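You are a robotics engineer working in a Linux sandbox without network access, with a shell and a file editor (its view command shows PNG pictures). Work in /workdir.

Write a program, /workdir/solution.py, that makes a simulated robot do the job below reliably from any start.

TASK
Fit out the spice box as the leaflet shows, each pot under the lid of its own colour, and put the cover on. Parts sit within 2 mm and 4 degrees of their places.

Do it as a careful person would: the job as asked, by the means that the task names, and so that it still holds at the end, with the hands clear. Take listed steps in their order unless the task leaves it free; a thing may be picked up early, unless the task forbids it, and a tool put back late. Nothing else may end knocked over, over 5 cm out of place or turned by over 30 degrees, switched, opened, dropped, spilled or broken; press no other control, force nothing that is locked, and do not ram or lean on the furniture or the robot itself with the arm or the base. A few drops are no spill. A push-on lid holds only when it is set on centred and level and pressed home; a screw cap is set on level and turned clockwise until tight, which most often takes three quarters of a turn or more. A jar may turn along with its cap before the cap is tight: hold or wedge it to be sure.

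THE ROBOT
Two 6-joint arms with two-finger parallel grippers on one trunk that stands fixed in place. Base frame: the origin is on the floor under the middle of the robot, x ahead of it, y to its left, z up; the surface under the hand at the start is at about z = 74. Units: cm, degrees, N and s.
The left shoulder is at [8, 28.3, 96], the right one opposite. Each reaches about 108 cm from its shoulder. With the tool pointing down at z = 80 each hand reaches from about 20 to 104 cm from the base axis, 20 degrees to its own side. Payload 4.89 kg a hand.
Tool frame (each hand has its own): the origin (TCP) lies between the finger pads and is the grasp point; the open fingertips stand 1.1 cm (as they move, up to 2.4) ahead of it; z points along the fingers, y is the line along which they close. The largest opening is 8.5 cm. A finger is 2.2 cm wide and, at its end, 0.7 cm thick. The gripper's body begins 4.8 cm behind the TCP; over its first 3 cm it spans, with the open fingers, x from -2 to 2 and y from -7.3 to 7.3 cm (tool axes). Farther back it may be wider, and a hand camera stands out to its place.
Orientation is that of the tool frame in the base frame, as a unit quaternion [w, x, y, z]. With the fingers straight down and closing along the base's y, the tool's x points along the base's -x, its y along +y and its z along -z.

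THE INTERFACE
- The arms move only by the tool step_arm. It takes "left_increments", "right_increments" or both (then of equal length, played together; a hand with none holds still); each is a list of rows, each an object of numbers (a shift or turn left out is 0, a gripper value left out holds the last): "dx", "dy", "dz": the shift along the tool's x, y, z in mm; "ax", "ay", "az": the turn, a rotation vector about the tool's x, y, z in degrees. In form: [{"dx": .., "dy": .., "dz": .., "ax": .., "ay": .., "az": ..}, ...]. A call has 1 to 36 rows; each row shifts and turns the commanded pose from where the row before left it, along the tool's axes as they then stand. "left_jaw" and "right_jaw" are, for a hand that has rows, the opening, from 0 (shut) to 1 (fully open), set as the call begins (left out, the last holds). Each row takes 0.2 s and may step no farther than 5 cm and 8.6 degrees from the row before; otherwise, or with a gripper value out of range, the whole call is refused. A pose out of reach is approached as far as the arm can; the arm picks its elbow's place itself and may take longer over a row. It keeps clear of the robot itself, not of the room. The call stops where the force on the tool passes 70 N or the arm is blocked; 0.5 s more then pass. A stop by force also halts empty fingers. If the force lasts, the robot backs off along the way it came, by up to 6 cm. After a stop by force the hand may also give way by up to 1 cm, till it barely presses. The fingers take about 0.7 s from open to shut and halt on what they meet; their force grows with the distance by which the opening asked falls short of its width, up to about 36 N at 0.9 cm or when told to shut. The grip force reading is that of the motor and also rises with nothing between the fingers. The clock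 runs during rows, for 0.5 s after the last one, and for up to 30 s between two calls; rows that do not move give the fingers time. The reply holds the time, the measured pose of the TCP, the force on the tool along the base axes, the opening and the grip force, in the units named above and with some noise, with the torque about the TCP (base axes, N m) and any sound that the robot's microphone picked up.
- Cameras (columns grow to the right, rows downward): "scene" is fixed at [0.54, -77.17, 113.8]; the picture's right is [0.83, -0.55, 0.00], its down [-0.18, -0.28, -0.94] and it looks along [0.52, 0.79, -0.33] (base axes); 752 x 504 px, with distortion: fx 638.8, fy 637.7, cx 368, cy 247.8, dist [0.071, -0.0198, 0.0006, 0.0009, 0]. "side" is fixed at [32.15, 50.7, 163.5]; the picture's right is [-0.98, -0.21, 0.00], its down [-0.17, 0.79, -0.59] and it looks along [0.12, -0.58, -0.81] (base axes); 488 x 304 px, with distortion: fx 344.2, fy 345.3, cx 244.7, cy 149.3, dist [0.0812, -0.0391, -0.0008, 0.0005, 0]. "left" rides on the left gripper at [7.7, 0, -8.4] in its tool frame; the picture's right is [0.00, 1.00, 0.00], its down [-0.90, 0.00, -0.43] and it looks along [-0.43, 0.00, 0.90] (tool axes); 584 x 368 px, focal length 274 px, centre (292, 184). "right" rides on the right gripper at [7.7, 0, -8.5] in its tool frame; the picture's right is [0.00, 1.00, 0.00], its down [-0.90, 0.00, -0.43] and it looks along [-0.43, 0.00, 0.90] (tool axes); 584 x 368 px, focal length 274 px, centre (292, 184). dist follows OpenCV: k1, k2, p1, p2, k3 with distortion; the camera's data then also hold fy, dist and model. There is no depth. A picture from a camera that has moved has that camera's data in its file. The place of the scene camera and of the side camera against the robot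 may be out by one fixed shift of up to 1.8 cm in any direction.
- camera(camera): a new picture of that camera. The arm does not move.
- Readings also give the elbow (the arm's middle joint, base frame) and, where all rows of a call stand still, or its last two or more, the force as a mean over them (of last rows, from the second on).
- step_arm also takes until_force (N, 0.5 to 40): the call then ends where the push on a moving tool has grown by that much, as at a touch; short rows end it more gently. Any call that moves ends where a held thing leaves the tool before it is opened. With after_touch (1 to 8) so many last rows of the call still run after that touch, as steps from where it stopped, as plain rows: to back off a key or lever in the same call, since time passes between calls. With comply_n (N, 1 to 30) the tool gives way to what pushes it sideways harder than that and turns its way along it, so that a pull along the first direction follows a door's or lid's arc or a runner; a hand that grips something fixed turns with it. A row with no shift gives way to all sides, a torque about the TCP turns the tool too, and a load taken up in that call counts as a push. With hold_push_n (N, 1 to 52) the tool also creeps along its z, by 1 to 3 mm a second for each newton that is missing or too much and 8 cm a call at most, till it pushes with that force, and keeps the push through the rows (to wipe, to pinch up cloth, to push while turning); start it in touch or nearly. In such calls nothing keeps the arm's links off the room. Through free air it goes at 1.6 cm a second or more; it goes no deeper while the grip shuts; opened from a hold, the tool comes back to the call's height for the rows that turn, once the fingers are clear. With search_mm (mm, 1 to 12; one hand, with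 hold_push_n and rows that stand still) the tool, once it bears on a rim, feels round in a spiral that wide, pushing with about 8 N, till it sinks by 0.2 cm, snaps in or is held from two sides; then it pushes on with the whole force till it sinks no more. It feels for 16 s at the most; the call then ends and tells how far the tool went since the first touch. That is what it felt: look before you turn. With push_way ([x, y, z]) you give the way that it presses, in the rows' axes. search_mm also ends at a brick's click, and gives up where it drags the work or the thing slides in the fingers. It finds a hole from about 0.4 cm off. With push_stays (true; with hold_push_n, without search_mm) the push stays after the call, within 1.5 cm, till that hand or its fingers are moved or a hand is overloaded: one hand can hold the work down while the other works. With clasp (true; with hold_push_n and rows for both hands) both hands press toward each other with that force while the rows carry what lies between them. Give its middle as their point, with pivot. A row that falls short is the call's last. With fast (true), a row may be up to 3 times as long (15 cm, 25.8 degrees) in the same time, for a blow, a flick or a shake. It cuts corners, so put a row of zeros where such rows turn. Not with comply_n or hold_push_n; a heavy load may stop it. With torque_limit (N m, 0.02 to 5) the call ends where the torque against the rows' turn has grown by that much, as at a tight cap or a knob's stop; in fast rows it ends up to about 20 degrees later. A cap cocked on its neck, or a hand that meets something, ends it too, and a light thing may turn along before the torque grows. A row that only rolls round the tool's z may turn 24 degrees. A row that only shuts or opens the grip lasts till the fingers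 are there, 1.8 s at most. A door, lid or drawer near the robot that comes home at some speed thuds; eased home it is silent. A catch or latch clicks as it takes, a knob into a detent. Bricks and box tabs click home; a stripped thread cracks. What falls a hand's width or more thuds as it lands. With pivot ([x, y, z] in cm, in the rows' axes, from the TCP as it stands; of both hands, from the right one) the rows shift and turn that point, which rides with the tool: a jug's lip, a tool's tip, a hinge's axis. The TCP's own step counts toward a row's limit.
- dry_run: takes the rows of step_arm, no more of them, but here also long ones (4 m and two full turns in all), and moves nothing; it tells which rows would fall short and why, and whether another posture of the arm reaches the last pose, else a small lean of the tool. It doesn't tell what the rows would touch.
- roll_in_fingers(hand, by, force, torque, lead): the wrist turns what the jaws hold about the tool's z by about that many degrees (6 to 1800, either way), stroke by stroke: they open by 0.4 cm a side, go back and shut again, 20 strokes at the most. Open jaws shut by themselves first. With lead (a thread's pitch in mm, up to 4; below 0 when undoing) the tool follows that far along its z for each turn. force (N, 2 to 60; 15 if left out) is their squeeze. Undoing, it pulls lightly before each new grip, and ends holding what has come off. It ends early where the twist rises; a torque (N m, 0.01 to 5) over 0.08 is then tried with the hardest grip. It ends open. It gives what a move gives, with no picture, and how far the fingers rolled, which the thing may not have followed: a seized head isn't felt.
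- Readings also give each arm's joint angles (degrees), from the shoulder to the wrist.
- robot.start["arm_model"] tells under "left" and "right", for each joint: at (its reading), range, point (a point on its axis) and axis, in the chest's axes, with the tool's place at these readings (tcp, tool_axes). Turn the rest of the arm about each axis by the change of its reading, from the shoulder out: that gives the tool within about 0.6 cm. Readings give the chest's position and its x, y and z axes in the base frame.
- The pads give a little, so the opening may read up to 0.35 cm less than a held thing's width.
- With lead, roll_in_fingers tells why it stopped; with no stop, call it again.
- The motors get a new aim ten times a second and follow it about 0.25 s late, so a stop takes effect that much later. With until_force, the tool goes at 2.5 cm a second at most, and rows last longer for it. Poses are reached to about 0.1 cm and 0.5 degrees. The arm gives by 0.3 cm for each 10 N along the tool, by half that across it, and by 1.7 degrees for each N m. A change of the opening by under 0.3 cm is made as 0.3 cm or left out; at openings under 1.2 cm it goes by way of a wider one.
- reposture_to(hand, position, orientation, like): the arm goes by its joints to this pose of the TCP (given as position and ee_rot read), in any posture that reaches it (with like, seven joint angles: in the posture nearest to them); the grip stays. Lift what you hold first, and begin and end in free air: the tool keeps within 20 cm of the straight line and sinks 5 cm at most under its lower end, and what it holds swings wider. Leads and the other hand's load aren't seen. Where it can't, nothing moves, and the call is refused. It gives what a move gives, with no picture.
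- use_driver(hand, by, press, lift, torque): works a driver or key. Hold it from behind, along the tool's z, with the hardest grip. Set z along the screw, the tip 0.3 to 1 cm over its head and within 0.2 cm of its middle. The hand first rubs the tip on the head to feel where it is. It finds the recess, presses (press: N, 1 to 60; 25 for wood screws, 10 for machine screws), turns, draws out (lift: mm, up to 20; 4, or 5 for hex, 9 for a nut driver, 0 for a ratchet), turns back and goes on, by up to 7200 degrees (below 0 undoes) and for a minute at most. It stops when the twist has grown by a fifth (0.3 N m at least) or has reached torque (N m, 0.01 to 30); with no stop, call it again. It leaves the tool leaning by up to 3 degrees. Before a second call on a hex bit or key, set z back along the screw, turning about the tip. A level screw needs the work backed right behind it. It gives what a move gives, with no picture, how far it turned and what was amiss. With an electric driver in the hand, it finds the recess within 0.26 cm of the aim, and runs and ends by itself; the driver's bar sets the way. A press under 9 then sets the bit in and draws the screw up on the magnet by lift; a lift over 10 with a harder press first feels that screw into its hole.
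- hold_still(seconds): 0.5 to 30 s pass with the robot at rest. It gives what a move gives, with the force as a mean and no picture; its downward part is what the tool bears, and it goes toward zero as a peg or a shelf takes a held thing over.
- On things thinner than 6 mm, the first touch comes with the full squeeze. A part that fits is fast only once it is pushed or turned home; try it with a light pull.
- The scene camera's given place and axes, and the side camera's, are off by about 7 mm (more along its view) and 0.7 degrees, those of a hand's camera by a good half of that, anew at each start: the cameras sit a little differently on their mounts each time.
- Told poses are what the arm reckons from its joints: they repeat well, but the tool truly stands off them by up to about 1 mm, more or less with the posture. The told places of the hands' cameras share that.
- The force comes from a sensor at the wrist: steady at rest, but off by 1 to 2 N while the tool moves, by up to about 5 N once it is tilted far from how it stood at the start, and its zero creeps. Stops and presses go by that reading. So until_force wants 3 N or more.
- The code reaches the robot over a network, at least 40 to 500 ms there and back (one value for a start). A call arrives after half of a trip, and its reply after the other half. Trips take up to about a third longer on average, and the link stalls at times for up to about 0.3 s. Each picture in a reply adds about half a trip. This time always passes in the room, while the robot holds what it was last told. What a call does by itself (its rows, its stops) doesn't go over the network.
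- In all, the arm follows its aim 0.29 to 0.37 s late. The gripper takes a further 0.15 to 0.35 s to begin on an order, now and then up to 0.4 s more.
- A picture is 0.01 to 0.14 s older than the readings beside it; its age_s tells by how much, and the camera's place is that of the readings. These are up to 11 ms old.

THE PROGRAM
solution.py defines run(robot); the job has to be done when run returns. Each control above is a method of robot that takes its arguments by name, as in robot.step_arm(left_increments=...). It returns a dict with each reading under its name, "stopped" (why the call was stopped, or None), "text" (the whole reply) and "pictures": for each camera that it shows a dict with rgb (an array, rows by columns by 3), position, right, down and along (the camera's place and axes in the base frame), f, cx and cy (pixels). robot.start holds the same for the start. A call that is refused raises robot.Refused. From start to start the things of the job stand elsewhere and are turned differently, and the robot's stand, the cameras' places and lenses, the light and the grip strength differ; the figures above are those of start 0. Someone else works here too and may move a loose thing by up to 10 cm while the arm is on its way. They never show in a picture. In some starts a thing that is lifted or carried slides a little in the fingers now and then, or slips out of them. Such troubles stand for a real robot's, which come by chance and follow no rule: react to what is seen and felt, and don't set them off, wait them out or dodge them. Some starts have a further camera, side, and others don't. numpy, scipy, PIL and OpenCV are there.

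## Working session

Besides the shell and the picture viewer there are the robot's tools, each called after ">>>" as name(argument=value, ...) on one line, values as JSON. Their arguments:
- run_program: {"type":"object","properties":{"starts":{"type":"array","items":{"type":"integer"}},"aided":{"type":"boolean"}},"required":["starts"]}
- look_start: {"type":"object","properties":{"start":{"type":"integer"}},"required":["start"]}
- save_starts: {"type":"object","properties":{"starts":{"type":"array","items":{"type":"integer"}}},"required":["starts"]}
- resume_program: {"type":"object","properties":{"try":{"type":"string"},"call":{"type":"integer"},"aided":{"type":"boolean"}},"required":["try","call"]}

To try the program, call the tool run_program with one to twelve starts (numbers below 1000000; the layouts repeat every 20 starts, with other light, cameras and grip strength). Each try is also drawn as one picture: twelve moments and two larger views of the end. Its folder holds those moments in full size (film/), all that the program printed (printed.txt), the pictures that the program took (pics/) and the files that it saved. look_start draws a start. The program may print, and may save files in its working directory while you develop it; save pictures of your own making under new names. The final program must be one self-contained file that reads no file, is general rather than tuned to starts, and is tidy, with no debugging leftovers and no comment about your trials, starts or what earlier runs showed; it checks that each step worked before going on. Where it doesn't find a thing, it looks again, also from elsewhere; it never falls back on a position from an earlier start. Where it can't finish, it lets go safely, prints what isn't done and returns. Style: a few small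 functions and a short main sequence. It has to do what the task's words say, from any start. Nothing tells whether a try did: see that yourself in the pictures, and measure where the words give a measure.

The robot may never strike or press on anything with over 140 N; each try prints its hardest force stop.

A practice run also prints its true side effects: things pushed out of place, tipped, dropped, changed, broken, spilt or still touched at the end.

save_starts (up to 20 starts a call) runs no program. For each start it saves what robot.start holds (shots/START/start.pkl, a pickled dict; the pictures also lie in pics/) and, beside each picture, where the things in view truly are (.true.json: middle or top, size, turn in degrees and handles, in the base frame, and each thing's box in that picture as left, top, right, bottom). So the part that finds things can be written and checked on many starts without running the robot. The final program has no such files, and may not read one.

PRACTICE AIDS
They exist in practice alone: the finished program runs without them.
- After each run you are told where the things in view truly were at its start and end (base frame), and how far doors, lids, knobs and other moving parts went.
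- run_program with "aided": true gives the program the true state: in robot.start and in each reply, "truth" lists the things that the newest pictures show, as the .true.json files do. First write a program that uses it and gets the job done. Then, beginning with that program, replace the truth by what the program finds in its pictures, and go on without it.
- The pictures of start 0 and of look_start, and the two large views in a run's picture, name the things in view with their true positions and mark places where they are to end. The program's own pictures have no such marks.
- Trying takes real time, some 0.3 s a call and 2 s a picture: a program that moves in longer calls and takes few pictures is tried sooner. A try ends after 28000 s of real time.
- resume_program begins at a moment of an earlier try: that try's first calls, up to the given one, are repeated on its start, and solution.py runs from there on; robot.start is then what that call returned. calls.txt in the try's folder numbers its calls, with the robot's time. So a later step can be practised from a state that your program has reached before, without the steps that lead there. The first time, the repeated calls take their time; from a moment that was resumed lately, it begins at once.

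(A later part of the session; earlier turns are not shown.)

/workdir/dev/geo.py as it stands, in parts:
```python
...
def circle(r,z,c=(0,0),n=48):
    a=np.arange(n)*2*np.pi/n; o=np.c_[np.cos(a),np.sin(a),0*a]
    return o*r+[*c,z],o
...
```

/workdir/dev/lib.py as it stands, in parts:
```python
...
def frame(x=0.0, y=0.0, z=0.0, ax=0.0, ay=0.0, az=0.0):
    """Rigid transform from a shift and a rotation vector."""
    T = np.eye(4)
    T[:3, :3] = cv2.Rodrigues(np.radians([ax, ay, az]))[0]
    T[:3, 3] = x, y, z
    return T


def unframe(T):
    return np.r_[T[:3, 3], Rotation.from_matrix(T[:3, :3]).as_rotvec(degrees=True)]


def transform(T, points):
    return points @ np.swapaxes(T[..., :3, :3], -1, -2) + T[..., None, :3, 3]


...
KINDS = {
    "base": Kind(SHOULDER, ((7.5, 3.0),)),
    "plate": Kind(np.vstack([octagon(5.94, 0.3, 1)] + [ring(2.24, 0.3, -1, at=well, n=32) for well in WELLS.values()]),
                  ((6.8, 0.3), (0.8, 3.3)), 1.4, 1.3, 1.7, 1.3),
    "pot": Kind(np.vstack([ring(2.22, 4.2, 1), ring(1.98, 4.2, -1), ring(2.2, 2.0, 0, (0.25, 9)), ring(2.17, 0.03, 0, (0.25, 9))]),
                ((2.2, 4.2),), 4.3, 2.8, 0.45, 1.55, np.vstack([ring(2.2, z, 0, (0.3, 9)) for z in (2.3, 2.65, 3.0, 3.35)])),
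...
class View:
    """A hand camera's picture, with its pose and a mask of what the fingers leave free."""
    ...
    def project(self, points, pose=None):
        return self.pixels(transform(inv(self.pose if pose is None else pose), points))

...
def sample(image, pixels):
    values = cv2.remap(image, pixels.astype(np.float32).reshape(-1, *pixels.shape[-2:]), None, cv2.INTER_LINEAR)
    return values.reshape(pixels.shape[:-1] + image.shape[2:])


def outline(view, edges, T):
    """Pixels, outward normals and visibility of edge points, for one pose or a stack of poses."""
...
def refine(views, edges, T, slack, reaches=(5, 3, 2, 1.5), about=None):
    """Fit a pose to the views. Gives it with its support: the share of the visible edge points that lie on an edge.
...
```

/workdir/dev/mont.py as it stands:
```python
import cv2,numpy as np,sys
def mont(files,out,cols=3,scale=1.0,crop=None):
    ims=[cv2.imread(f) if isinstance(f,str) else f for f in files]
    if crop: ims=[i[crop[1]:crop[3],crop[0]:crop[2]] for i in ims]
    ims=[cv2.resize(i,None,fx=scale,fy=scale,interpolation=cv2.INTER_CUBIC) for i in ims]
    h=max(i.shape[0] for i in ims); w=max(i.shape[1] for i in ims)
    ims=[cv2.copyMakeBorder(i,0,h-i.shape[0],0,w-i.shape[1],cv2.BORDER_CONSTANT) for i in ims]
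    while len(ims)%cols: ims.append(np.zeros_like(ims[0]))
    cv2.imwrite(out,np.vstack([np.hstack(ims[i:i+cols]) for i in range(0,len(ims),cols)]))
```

```bash
cd /workdir/runs/007_start20; ls; cut -c1-170 notes.txt | grep -v ' found' | head -230
```

```text
calls.txt
film
film.png
log.pkl
notes.txt
pics
printed.txt
solution.py
   3.7 p000 overview [48.63 0.22 75.70 0.04 -0.00 0.17] 1.00
  21.5 p006 calibrated [48.41 -0.00 74.92 0.05 -0.05 -0.22] 0.88 [-0.12 -0.38 0.40 -0.01 -0.20 0.23]
  29.1 p007 overview [49.30 0.54 74.36 -0.00 -0.01 -0.25] 1.00
  46.5 p013 calibrated [48.45 0.09 74.95 0.12 -0.10 -0.18] 0.90 [-0.15 -0.14 -0.81 0.68 -0.28 -0.10]
 105.6 p025 STEP plate None
 126.2 p027  inspect [47.81 28.19 75.01 0.26 -0.15 -20.06] 1.00 moved [-0.02 0.01 -0.01 0.05 0.01 0.05]
 126.2 p027  tint None
 126.2 p027  grasp 0.00 [0.00 -0.00 3.70 -0.00 0.00 20.06]
 129.0 p028  pre [0.00 -0.01 0.03 -0.22 0.11 -0.05] 0.99
 134.7 p028  grip 1.40 39.80 [-0.1, -0.4, 0.1]
 137.1 p029  hold [-0.02 -0.02 0.00 0.11 0.27 0.10] 0.95 1.40
 140.6 p030  hold [0.04 0.08 -0.01 -0.21 -0.11 -0.03] 0.77 1.40
 140.6 p030  base [-0.01 0.04 -0.00 -0.00 -0.00 0.09] 1.00
 147.0 p030   centred 2 [0.01 0.03]
 151.3 p030   down (0, 0) [0.03 -0.05 0.09 0.24 -0.07 0.12] stopped in row 18 (left hand): the force on the tool changed by as muc
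 157.7 p031  confirm [-0.04 -0.03  0.11  0.01 -0.81  0.02] 0.79
 157.7 p031 STEP pot red
 168.6 p033  inspect [32.10 -12.10 74.97 -0.14 -0.17 -0.00] 0.87 moved [-0.04 -0.08 0.01 -0.91 -0.01 0.00]
 168.6 p033  tint [ 0.61 -0.39]
 168.6 p033  grasp 0.00 [-0.00 0.00 4.99 0.00 0.00 0.00]
 171.5 p034  pre [-0.16 -0.01 -0.01 0.03 -0.73 0.00] 0.03
 171.5 p034 MISHAP the pot has been moved
 228.3 p046 STEP pot red
 254.1 p048  inspect [37.21 -18.51 74.97 0.09 -0.01 -0.00] 0.84 moved [-0.01 -0.04 -0.00 -0.13 -0.04 -0.00]
 254.1 p048  tint [ 0.59 -0.08]
 254.1 p048  grasp 0.00 [0.00 0.00 4.99 0.00 -0.00 0.00]
 257.0 p049  pre [0.05 -0.03 -0.04 -0.11 0.25 -0.00] 0.78
 262.7 p049  grip 4.40 39.80 [-0.2, -0.4, 0.3]
 264.9 p050  hold [-0.04 -0.01 0.01 0.15 -0.07 0.04] 0.83 4.40
 268.3 p051  hold [-0.04 0.11 -0.01 0.12 -0.06 -0.62] 0.75 4.40
 268.3 p051  base [-0.05 0.06 -0.00 -0.00 -0.00 -0.04] 1.00
 277.2 p051   centred 4 [-0.01 -0.02]
 281.8 p051   down (0, 0) [0.05 0.01 0.00 -0.08 -0.11 -0.07] stopped in row 20 (right hand): the force on the tool changed by as mu
 288.1 p052  confirm [ 0.06 -0.05  0.08 -1.37 -2.05  0.  ] 0.70
 288.1 p052 STEP pot green
 299.0 p054  inspect [49.77 15.90 74.99 0.16 -0.17 -0.00] 0.93 moved [0.08 -0.03 -0.01 -0.70 -0.13 -0.00]
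 299.0 p054  tint [-0.29 -0.3 ]
 299.0 p054  grasp 0.00 [0.00 -0.00 4.99 0.00 0.00 0.00]
 301.8 p055  pre [-0.04 -0.04 0.00 -0.49 0.48 0.00] 0.95
 307.5 p055  grip 4.40 39.60 [-0.4, 0.2, 0.2]
 309.7 p056  hold [0.03 -0.00 -0.01 0.03 0.17 -0.02] 0.83 4.40
 312.5 p057  hold [-0.03 -0.07 -0.03 0.49 -0.37 -2.27] 0.71 4.40
 312.5 p057  base [0.02 -0.00 -0.00 0.00 0.00 -0.09] 0.93
 319.1 p057   centred 2 [-0.02 -0.01]
 323.8 p057   down (0, 0) [0.04 0.03 0.03 -0.21 -0.07 -0.36] stopped in row 21 (left hand): the force on the tool changed by as muc
 330.1 p058  confirm [ 0.04  0.08  0.11  1.99 -1.72 -0.  ] 0.67
 330.1 p058 STEP pot blue
 336.5 p060  inspect [35.34 24.24 74.98 0.01 -0.03 -0.00] 0.89 moved [-0.00 -0.11 -0.05 -0.47 0.15 -0.00]
 336.5 p060  tint [-0.01  0.22]
 336.5 p060  grasp 0.00 [0.00 0.00 4.99 0.00 -0.00 0.00]
 339.4 p061  pre [0.00 0.02 -0.03 -0.31 0.83 0.00] 0.78
 345.1 p061  grip 4.37 39.60 [-1.0, -0.6, 0.0]
 347.5 p062  hold [-0.01 -0.04 0.00 0.08 0.07 0.28] 0.75 4.37
 350.9 p063  hold [0.00 0.07 -0.02 0.03 -0.50 -0.52] 0.76 4.37
 350.9 p063  base [-0.02 -0.03 -0.00 0.00 -0.00 0.10] 1.00
 364.6 p063   centred 7 [-0.04 -0.02]
 369.0 p063   down (0, 0) [-0.03 -0.03 0.03 0.21 -0.05 0.11] stopped in row 19 (left hand): the force on the tool changed by as muc
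 375.3 p064  confirm [-0.17  0.09  0.01  2.39  3.19  1.3 ] 0.70
 377.9 p065  confirm [-0.19  0.09  0.05  2.    3.07 -0.  ] 0.56
 381.7 p066  confirm [-0.16 -0.01  0.06  0.07  1.93 -0.  ] 0.55
 381.7 p066 STEP pot white
 392.0 p068  inspect [43.55 -33.21 75.00 -0.18 0.35 -0.00] 0.95 moved [0.03 0.02 0.05 -0.03 0.20 0.00]
 392.0 p068  tint [ 0.07 -0.04]
 392.0 p068  grasp 0.00 [0.00 0.00 4.99 0.00 0.00 0.00]
 394.9 p069  pre [0.02 -0.01 -0.04 0.10 0.17 -0.00] 0.81
 400.6 p069  grip 4.37 39.80 [0.2, 0.0, -0.4]
 402.9 p070  hold [0.06 -0.09 -0.09 -0.03 -3.11 -0.03] 0.64 4.37
 406.6 p071  hold [0.01 -0.08 -0.03 -0.40 4.11 -0.32] 0.59 4.37
 406.6 p071  base [0.05 -0.05 -0.00 -0.00 0.00 -0.07] 1.00
 420.2 p071   centred 7 [-0.01 -0.09]
 422.2 p071   down (0, 0) [-0.05 -0.00 1.56 0.13 0.24 0.15] stopped in row 7 (right hand): the force on the tool changed by as muc
 424.0 p072  hold [-0.02 0.01 0.01 0.07 -0.23 0.01] 0.62 4.37
 424.0 p072  base [0.02 -0.02 -0.00 -0.00 0.00 -0.03] 1.00
 433.0 p072   centred 4 [-0.03 -0.01]
 437.6 p072   down (0, 0) [0.00 -0.02 0.15 -0.14 -0.08 -0.18] stopped in row 20 (right hand): the force on the tool changed by as mu
 444.3 p073  confirm [ 0.15 -0.03  0.35  3.56 -4.36 -0.  ] 0.58
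 447.0 p074  confirm [ 0.09 -0.09  0.05 -1.06  0.28 -0.  ] 0.60
 447.0 p074 STEP lid red
 458.3 p076  inspect [58.24 12.37 74.96 0.30 0.26 0.00] 0.98 moved [0.05 0.02 0.09 0.02 0.37 0.00]
 458.3 p076  tint [ 0.58 -0.31]
 458.3 p076  grasp 0.00 [-0.00 -0.00 3.65 0.00 0.00 -0.00]
 461.0 p077  pre [0.01 0.02 -0.04 -0.39 0.37 0.00] 0.88
 466.5 p077  grip 1.40 39.90 [-1.4, -0.8, 0.7]
 468.7 p078  hold [0.27 0.09 -0.51 1.79 7.31 -0.78] 0.84 1.40
 470.8 p079  hold [-0.19 0.04 0.11 -1.24 -8.29 -6.49] 0.83 1.40
 470.8 p079  base [-0.03 0.01 -0.00 -0.00 0.00 -0.22] 0.94
 478.2 p079   centred 3 [-0.02  0.01]
 480.2 p079   down (0, 0) [0.04 -0.03 0.32 -0.24 -0.19 0.06] stopped in row 7 (left hand): the force on the tool changed by as much
 481.9 p080  hold [-0.04 -0.03 0.04 -0.07 -1.93 0.02] 0.84 1.40
 481.9 p080  base [-0.35 -0.02 0.01 -0.00 0.01 0.19] 0.93
 490.6 p080   centred 4 [0.   0.01]
 492.2 p080   down (0, 0) [0.02 -0.03 0.87 0.08 0.01 -0.15] stopped in row 5 (left hand): the force on the tool changed by as much
 493.9 p081  hold [-0.01 -0.01 0.05 -0.06 -0.75 -0.03] 0.83 1.40
 493.9 p081  base [0.37 0.01 -0.01 -0.01 0.00 -0.05] 0.93
 501.3 p081   centred 3 [0.   0.02]
 503.7 p081   down (0.1, 0) [0.08 -0.00 0.32 0.14 -0.06 -0.10] stopped in row 9 (left hand): the force on the tool changed by as much
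 505.5 p082  hold [0.03 0.03 -0.05 0.09 -0.20 2.97] 0.89 1.40
 505.5 p082  base [-0.02 0.01 -0.00 0.00 0.00 -0.03] 0.95
 518.6 p082   centred 7 [-0.    0.05]
 521.1 p082   down (0, 0.1) [0.11 0.02 0.37 -0.01 0.16 -0.07] stopped in row 10 (left hand): the force on the tool changed by as muc
 522.9 p083  hold [-0.00 -0.03 -0.01 -0.08 -2.24 -0.01] 0.89 1.40
 522.9 p083  base [0.00 -0.00 -0.00 0.00 0.00 -0.05] 0.88
 526.7 p083   centred 0 [0.03 0.01]
 528.2 p083   down (-0.1, 0) [-0.03 -0.02 0.85 -0.04 0.09 0.31] stopped in row 5 (left hand): the force on the tool changed by as much
 530.0 p084  hold [-0.01 0.00 0.01 -0.06 -0.11 -0.11] 0.89 1.40
 530.0 p084  base [0.02 -0.00 -0.00 0.00 -0.00 -0.03] 0.89
 534.9 p084   centred 1 [ 0.02 -0.02]
 537.3 p084   down (0, -0.1) [0.08 -0.00 0.39 0.08 -0.26 -0.25] stopped in row 9 (left hand): the force on the tool changed by as much
 539.1 p085  hold [-0.02 -0.01 0.04 -0.05 -1.23 -0.07] 0.88 1.40
 539.1 p085  base [-0.00 -0.00 -0.00 0.00 0.00 0.09] 0.93
 542.9 p085   centred 0 [-0.   -0.02]
 544.5 p085   down (0.13, 0.13) [-0.02 0.04 0.86 0.06 -0.00 0.12] stopped in row 5 (left hand): the force on the tool changed by as much
 546.2 p086  hold [0.03 0.01 -0.06 -0.04 -1.13 -0.13] 0.89 1.40
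 546.2 p086  base [0.01 0.00 -0.00 0.00 0.00 0.03] 0.96
 557.0 p086   centred 6 [-0.02 -0.  ]
 559.5 p086   down (-0.13, -0.13) [0.03 0.00 0.38 0.01 0.02 0.09] stopped in row 9 (left hand): the force on the tool changed by as much
 561.3 p087  hold [0.00 0.01 0.02 -0.02 -3.12 -0.12] 0.89 1.40
 561.3 p087  base [-0.01 0.01 -0.00 0.00 -0.00 -0.08] 1.00
 565.2 p087   centred 0 [0.01 0.  ]
 567.5 p087   down (0.13, -0.13) [0.02 -0.01 0.38 -0.10 0.02 -0.19] stopped in row 9 (left hand): the force on the tool changed by as much
 569.3 p088  hold [0.00 -0.02 0.02 -0.06 -1.61 -0.15] 0.89 1.40
 569.3 p088  base [0.02 -0.04 -0.00 0.00 -0.00 -0.02] 0.97
 577.8 p088   centred 4 [-0.02  0.03]
 579.4 p088   down (-0.13, 0.13) [0.04 -0.04 0.90 -0.15 -0.08 -0.28] stopped in row 5 (left hand): the force on the tool changed by as much
 579.4 p088 MISHAP the lid does not go in
 648.3 p100 STEP lid red
 671.1 p102  inspect [55.56 13.23 74.96 0.15 0.70 0.00] 0.98 moved [0.04 0.01 0.06 0.08 0.52 0.00]
 671.1 p102  tint [ 0.57 -0.31]
 671.1 p102  grasp 0.00 [0.00 0.00 3.65 0.00 0.00 0.00]
 673.9 p103  pre [0.02 0.00 -0.02 0.03 0.38 0.00] 0.95
 679.8 p103  grip 1.40 39.90 [-1.6, -0.4, 0.2]
 682.1 p104  hold [-0.06 -0.06 0.08 0.03 3.95 0.18] 0.82 1.40
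 684.3 p105  hold [-0.09 0.01 0.10 0.01 3.05 -0.06] 0.68 1.40
 684.3 p105  base [-0.09 0.03 -0.00 0.00 0.00 -0.08] 0.95
 688.2 p105   centred 0 [0.02 0.03]
 691.6 p105   down (0, 0) [0.05 -0.05 -0.16 -0.33 0.22 0.10] 
 697.1 p106  confirm [-0.01 -0.04 -0.1  -0.15  0.29  0.  ] 0.73
 697.1 p106 STEP lid green
 706.8 p108  inspect [35.18 -37.38 74.70 23.49 1.50 0.48] 0.79 moved [0.15 -0.02 0.17 -3.20 -2.68 -0.00]
 706.8 p108  tint [-0.06 -0.37]
 706.8 p108  grasp 0.07 [0.00 0.00 3.65 -0.00 0.00 -60.18]
 711.2 p109  pre [0.01 -0.05 -0.05 -0.06 0.17 0.00] 0.68
 717.3 p109  grip 1.36 39.80 [0.4, -0.7, 1.0]
 717.3 p109 SHORT right [35.07 -37.37 86.61 -89.60 -156.10 -0.22] [-0.7 -0.4  2.6 -5.2 10.3 -0.3] stopped in row 6 (right hand): the held thing left the tool; the command
 719.0 p109 STOPPED stopped in row 6 (right hand): the held thing left the tool; the commanded pose is now the measured one 0.00 [35.08 -38.11 83.97 -85.77 -150.31 -14.79
 719.0 p109 MISHAP the right hand was held up: stopped in row 6 (right hand): the held thing left the tool; the commanded pose is now the measured one
 775.6 p121 STEP lid green
 799.8 p123  inspect [35.27 -38.13 74.59 17.05 0.52 -0.06] 0.83 moved [0.04 -0.01 0.21 -2.43 -0.49 0.00]
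 799.8 p123  tint [-0.08 -0.38]
 799.8 p123  grasp 0.01 [-0.00 -0.00 3.65 -0.00 -0.00 0.14]
 802.7 p124  pre [0.00 -0.01 -0.05 -0.23 0.16 0.00] 0.93
 808.4 p124  grip 1.40 39.30 [0.4, -0.8, 0.3]
 810.8 p125  hold [-0.10 0.03 0.25 -0.56 5.38 2.83] 0.82 1.40
 815.0 p126  hold [0.07 0.03 -0.03 -0.02 1.45 -0.12] 0.74 1.40
 815.0 p126  base [-0.03 0.05 0.00 0.00 -0.00 0.20] 0.85
 828.1 p126   centred 7 [-0.04 -0.02]
 830.4 p126   down (0, 0) [-0.00 0.04 0.23 -0.01 -0.00 -0.00] stopped in row 9 (right hand): the force on the tool changed by as muc
 835.8 p127  confirm [ 0.17 -0.02 -0.16 -0.57 -1.11 -3.88] 0.77
 835.8 p127 STEP lid blue
 846.8 p129  inspect [34.04 4.97 74.93 0.17 0.92 -3.12] 1.00 moved [0.06 -0.01 0.06 -0.47 0.44 0.00]
 846.8 p129  tint [0.01 0.14]
 846.8 p129  grasp 0.00 [-0.00 0.00 3.65 0.00 -0.00 3.12]
 849.5 p130  pre [0.02 -0.00 -0.07 -0.06 0.12 0.00] 0.98
 855.2 p130  grip 1.40 39.50 [-1.8, 0.0, 0.3]
 857.6 p131  hold [0.08 -0.09 -0.22 -0.22 -1.30 2.13] 0.80 1.40
 860.0 p132  hold [0.03 -0.02 0.01 -0.03 -2.41 0.09] 0.70 1.40
 860.0 p132  base [0.12 -0.02 -0.00 -0.00 0.00 0.25] 1.00
 867.3 p132   centred 3 [-0.02 -0.02]
 870.4 p132   down (0, 0) [0.06 -0.05 0.25 -0.39 0.21 -0.09] stopped in row 12 (left hand): the force on the tool changed by as muc
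 872.1 p133  hold [0.00 -0.01 -0.01 -0.03 -1.75 -0.00] 0.89 1.40
 872.1 p133  base [0.02 -0.00 -0.00 -0.00 0.00 -0.04] 1.00
 876.0 p133   centred 0 [-0.01  0.  ]
 878.5 p133   down (0, 0) [0.03 -0.02 0.27 0.02 -0.24 0.06] stopped in row 10 (left hand): the force on the tool changed by as muc
 880.3 p134  hold [0.03 0.01 0.01 -0.04 -2.23 -0.09] 0.89 1.40
 880.3 p134  base [-0.01 0.00 -0.00 -0.00 0.00 -0.05] 1.00
 885.3 p134   centred 1 [-0.02  0.02]
 887.8 p134   down (0.1, 0) [0.09 -0.04 0.28 -0.06 -0.07 0.12] stopped in row 10 (left hand): the force on the tool changed by as muc
 889.6 p135  hold [-0.05 0.00 0.03 -0.01 0.54 -0.02] 1.00 1.40
 889.6 p135  base [-0.01 -0.00 -0.00 -0.00 0.00 -0.24] 1.00
 898.1 p135   centred 4 [-0.02  0.03]
 900.8 p135   down (0, 0.1) [0.07 -0.06 0.25 0.23 0.27 -0.12] stopped in row 11 (left hand): the force on the tool changed by as muc
 902.6 p136  hold [-0.02 -0.00 -0.02 -0.02 0.28 -0.05] 1.00 1.40
 902.6 p136  base [0.03 0.00 -0.00 -0.00 0.00 0.16] 1.00
 909.9 p136   centred 3 [-0.04 -0.  ]
 912.5 p136   down (-0.1, 0) [0.08 0.04 0.24 -0.17 -0.06 -0.37] stopped in row 10 (left hand): the force on the tool changed by as muc
 918.1 p137  confirm [ 0.17  0.02 -0.03 -0.78 -1.2  -0.  ] 0.75
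 918.1 p137 STEP lid white
 923.8 p139  inspect [37.51 14.36 74.92 0.32 1.85 0.01] 1.00 moved [0.02 -0.02 0.02 -0.12 1.78 0.00]
 923.8 p139  tint [ 0.1  -0.15]
 923.8 p139  grasp 0.00 [0.00 0.00 3.65 0.00 0.00 -0.00]
 926.6 p140  pre [0.06 0.03 -0.06 -0.18 0.21 -0.00] 1.00
 932.3 p140  grip 1.40 39.90 [-2.0, -0.1, 0.0]
 934.5 p141  hold [-0.03 -0.04 -0.01 0.03 0.72 0.20] 0.81 1.40
 936.9 p142  hold [-0.01 -0.01 0.02 -0.00 -0.01 0.06] 0.83 1.40
 936.9 p142  base [-0.06 0.00 -0.00 0.00 -0.00 0.23] 0.98
 943.1 p142   centred 2 [-0.03  0.01]
 946.4 p142   down (0, 0) [0.05 -0.01 -0.05 -0.15 0.12 -0.07] stopped in row 13 (left hand): the force on the tool changed by as muc
 951.9 p143  confirm [ 0.12 -0.06 -0.46 -0.42  3.04  3.07] 0.98
 954.1 p144  confirm [-0.01  0.   -0.18 -0.39  3.26  0.  ] 0.80
 957.4 p145  confirm [-0.01 -0.02 -0.12  0.02  3.19  0.  ] 0.74
 957.4 p145 MISHAP the lid does not sit right
1015.4 p157 STEP lid white
1088.5 p169 STEP lid white
1116.2 p171  inspect [70.21 -8.28 76.07 7.32 46.16 -2.29] 0.19 moved [-0.49 0.03 0.88 1.77 12.19 -2.43]
1116.2 p171 MISHAP the lid is not where it was
1169.8 p183 STEP lid white
1194.8 p185  inspect [68.94 -20.67 75.79 6.70 44.84 -0.66] 0.23 moved [0.53 0.20 0.62 3.54 10.43 2.94]
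1194.8 p185 MISHAP the lid is not where it was
1246.7 p197 STEP lid white
1316.1 p209 STEP lid white
1342.1 p211  inspect [70.63 -5.44 75.89 5.39 47.22 1.99] 0.29 moved [0.11 -0.04 0.35 0.82 4.81 0.01]
1342.1 p211 MISHAP the lid is not where it was
```

View /workdir/runs/007_start20/film.png

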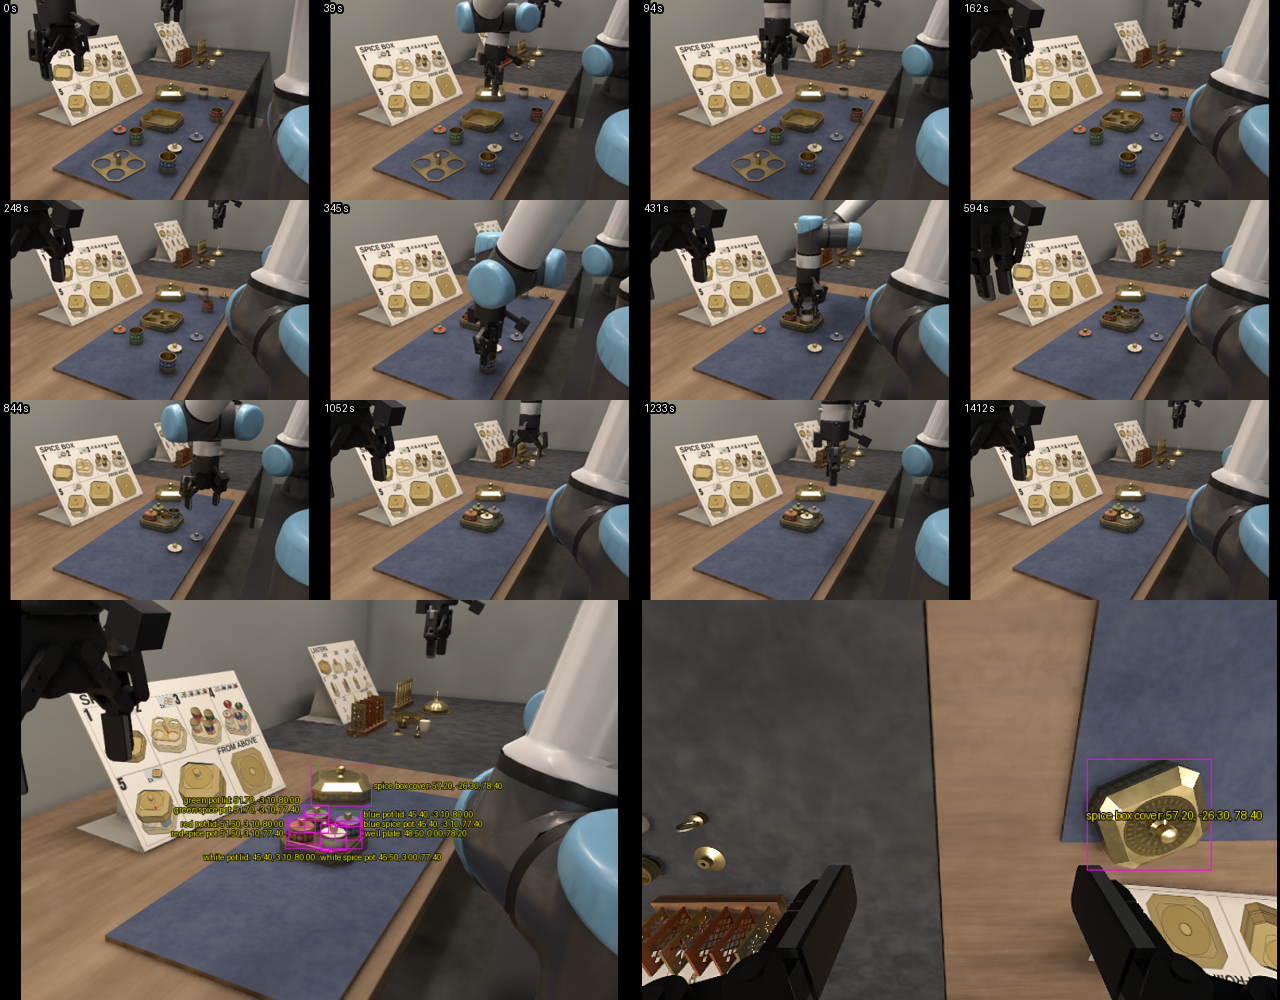

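```bash
cd /workdir/dev; cat > off.py <<'E'
import pickle,json,glob,numpy as np,cv2,time
from mont import mont
import lib as S
np.set_printoptions(precision=2,suppress=True,linewidth=200)
inv=np.linalg.inv
def load(run):
    return pickle.load(open(glob.glob(f'/workdir/runs/{run}*/log.pkl')[0],'rb'))
def view(l):
    v=S.View(l['picture'],l['mount'],l['tool'],l['width']); v.rgb=l['picture']['rgb']; v.tool=l['tool']; v.tag=l['tag']; v.width=l['width']; return v
def truth(s):
    th={}
    for f in glob.glob(f'/workdir/shots/{s%20}/pics/*.true.json'):
        for t in json.load(open(f))['things']: th[t['name']]=t
    return th
def fmt(T): return '[' + ' '.join(f'{x:.2f}' for x in S.unframe(T)) + ']'
def draw(v,items=(),scale=1,centre=None,size=None,gamma=1):
    rgb=v.rgb if gamma==1 else (255*(v.rgb/255.)**gamma).astype(np.uint8)
    o=np.zeros(2)
    if centre is not None:
        c=np.round(centre if len(centre)==2 else v.project(np.array([centre]))[0]).astype(int); o=c-size//2
        rgb=cv2.warpAffine(rgb,np.float32([[1,0,-o[0]],[0,1,-o[1]]]),(size,size))
    im=cv2.resize(rgb[...,::-1],None,fx=scale,fy=scale,interpolation=cv2.INTER_CUBIC)
    for (shape,T),col in zip(items,[(0,0,255),(0,255,0),(255,128,0),(255,0,255)]*9):
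        p,n,seen=S.outline(v,shape,T)
        for q in p[seen]: cv2.circle(im,tuple(((q-o+.5)*scale*8-4).astype(int).tolist()),8+scale,col,-1,cv2.LINE_AA,3)
    return im
E
cat > t9.py <<'E'
from off import *
L=load('007')
ims=[draw(view(L[i]),scale=4,centre=(292,215),size=130,gamma=.8) for i in (78,79,87,104,125,131,141,142)]
ims+=[draw(view(L[i]),scale=4,centre=(292,184),size=130,gamma=1) for i in (77,107,109,143)]
mont(ims,'/workdir/pics/a.png',cols=4)
E
python3 t9.py
```

```text
(no output)
```

View /workdir/pics/a.png

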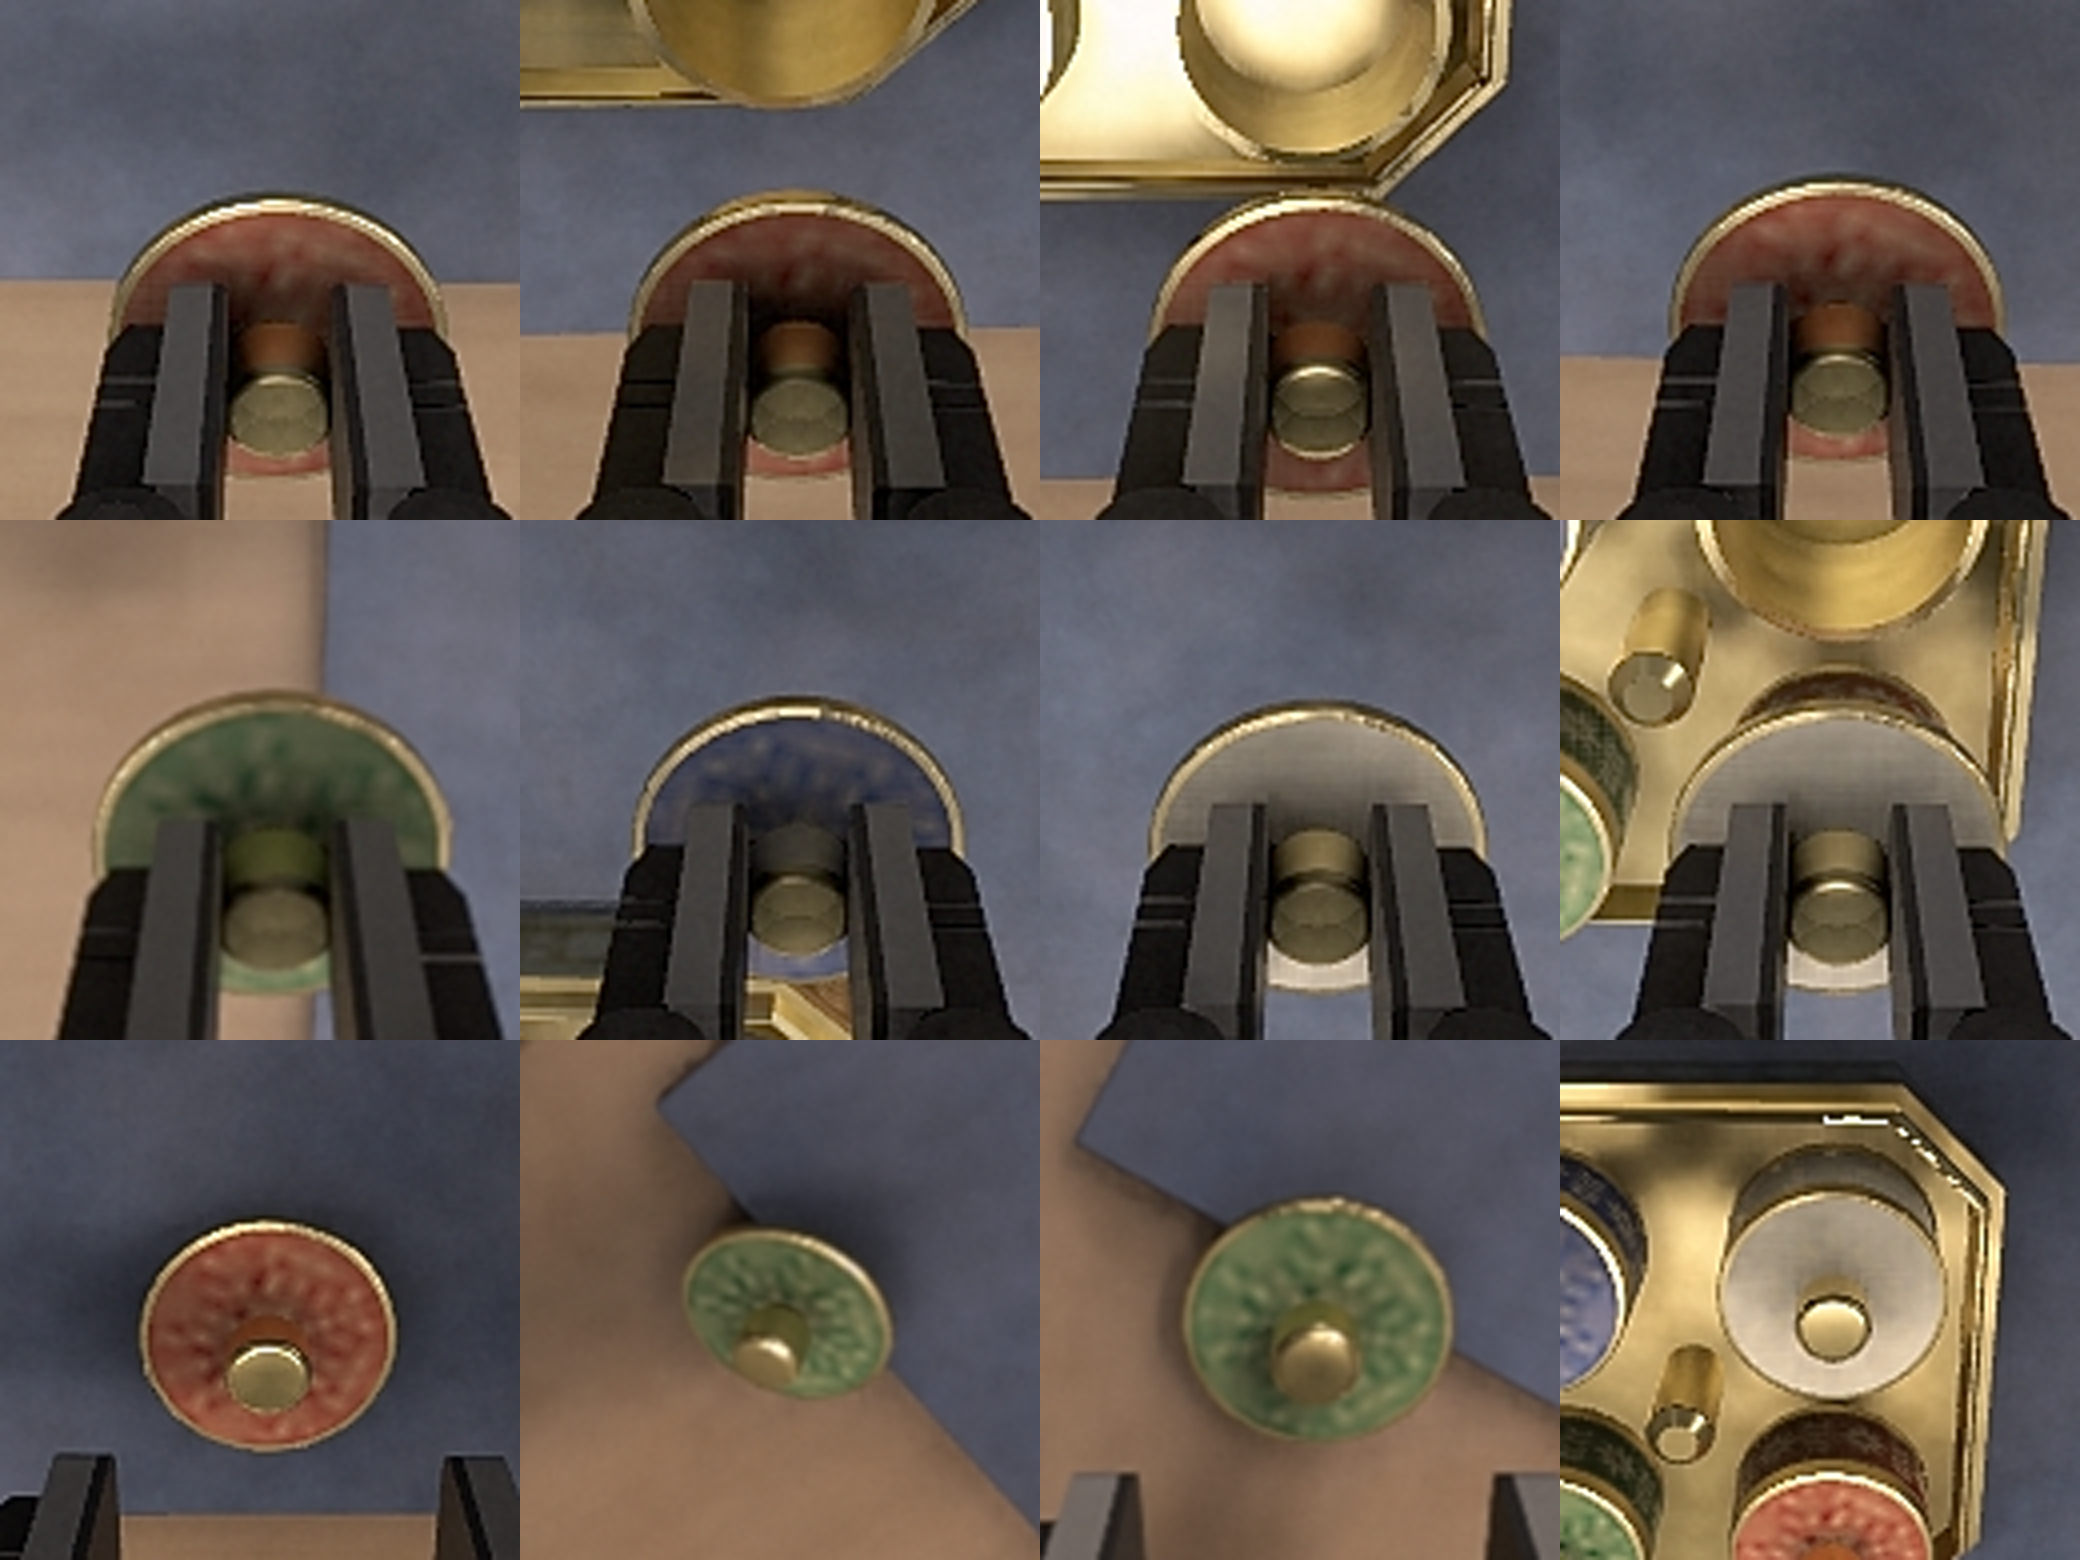

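```bash
cd /workdir/dev; grep -n "^" ../runs/007_start20/calls.txt | awk 'NR>=330 && NR<=420' | grep -n -i -B3 -A3 "71[5-9]\." | cut -c1-260 | head -30
cat > t10.py <<'E'
from off import *
L=load('007')
# radial profiles of flat lids in well-determined poses
import matplotlib
E
cat > t10.py <<'E'
from off import *
L=load('007'); K=S.KINDS['lid']
rows=[]
for idx,c in (((75,76,77),(58.24,12.37)),((101,102,103),(55.56,13.23)),((128,129,130),(34.04,4.97)),((138,139,140),(37.51,14.36))):
    vs=[view(L[i]) for i in idx]
    T,s=S.refine(vs,K.edges,S.frame(*c,74.95),(.3,.3,.3,.01,.01,.01)); print(fmt(T),s)
    v=vs[2]; a=np.linspace(0,2*np.pi,360); r=np.arange(0,2.8,.01)
    ims=[]
    for z in (1.0,2.2):
        P=np.stack([np.outer(r,np.cos(a)),np.outer(r,np.sin(a)),np.full((len(r),len(a)),z)],-1)
        im=S.sample(v.rgb,v.project(S.transform(T,P.reshape(-1,3))).reshape(len(r),len(a),2))[...,::-1].copy()
        for y in range(0,280,20): im[y,::6]=(0,255,0) if y%100==0 else (255,255,0)
        ims.append(im)
    rows+=ims
mont(rows,'/workdir/pics/a.png',cols=4,scale=1.4)
E
python3 t10.py
```

```text
52-381:381 711.2 s step_arm
53-382:382 711.3 s camera
54-383:383 714.3 s step_arm
55:384:384 717.3 s step_arm
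56:385:385 719.0 s step_arm
57-386:386 721.1 s step_arm
58-387:387 722.5 s step_arm
59-388:388 725.0 s step_arm
[58.26 12.38 74.95 0.00 0.00 0.00] 0.9464285714285714
[55.58 13.22 74.94 0.00 0.00 0.00] 0.9702380952380952
[34.06 4.96 74.92 0.00 0.00 0.00] 0.9880952380952381
[37.56 14.37 74.88 -0.00 0.00 0.00] 0.9583333333333334
```

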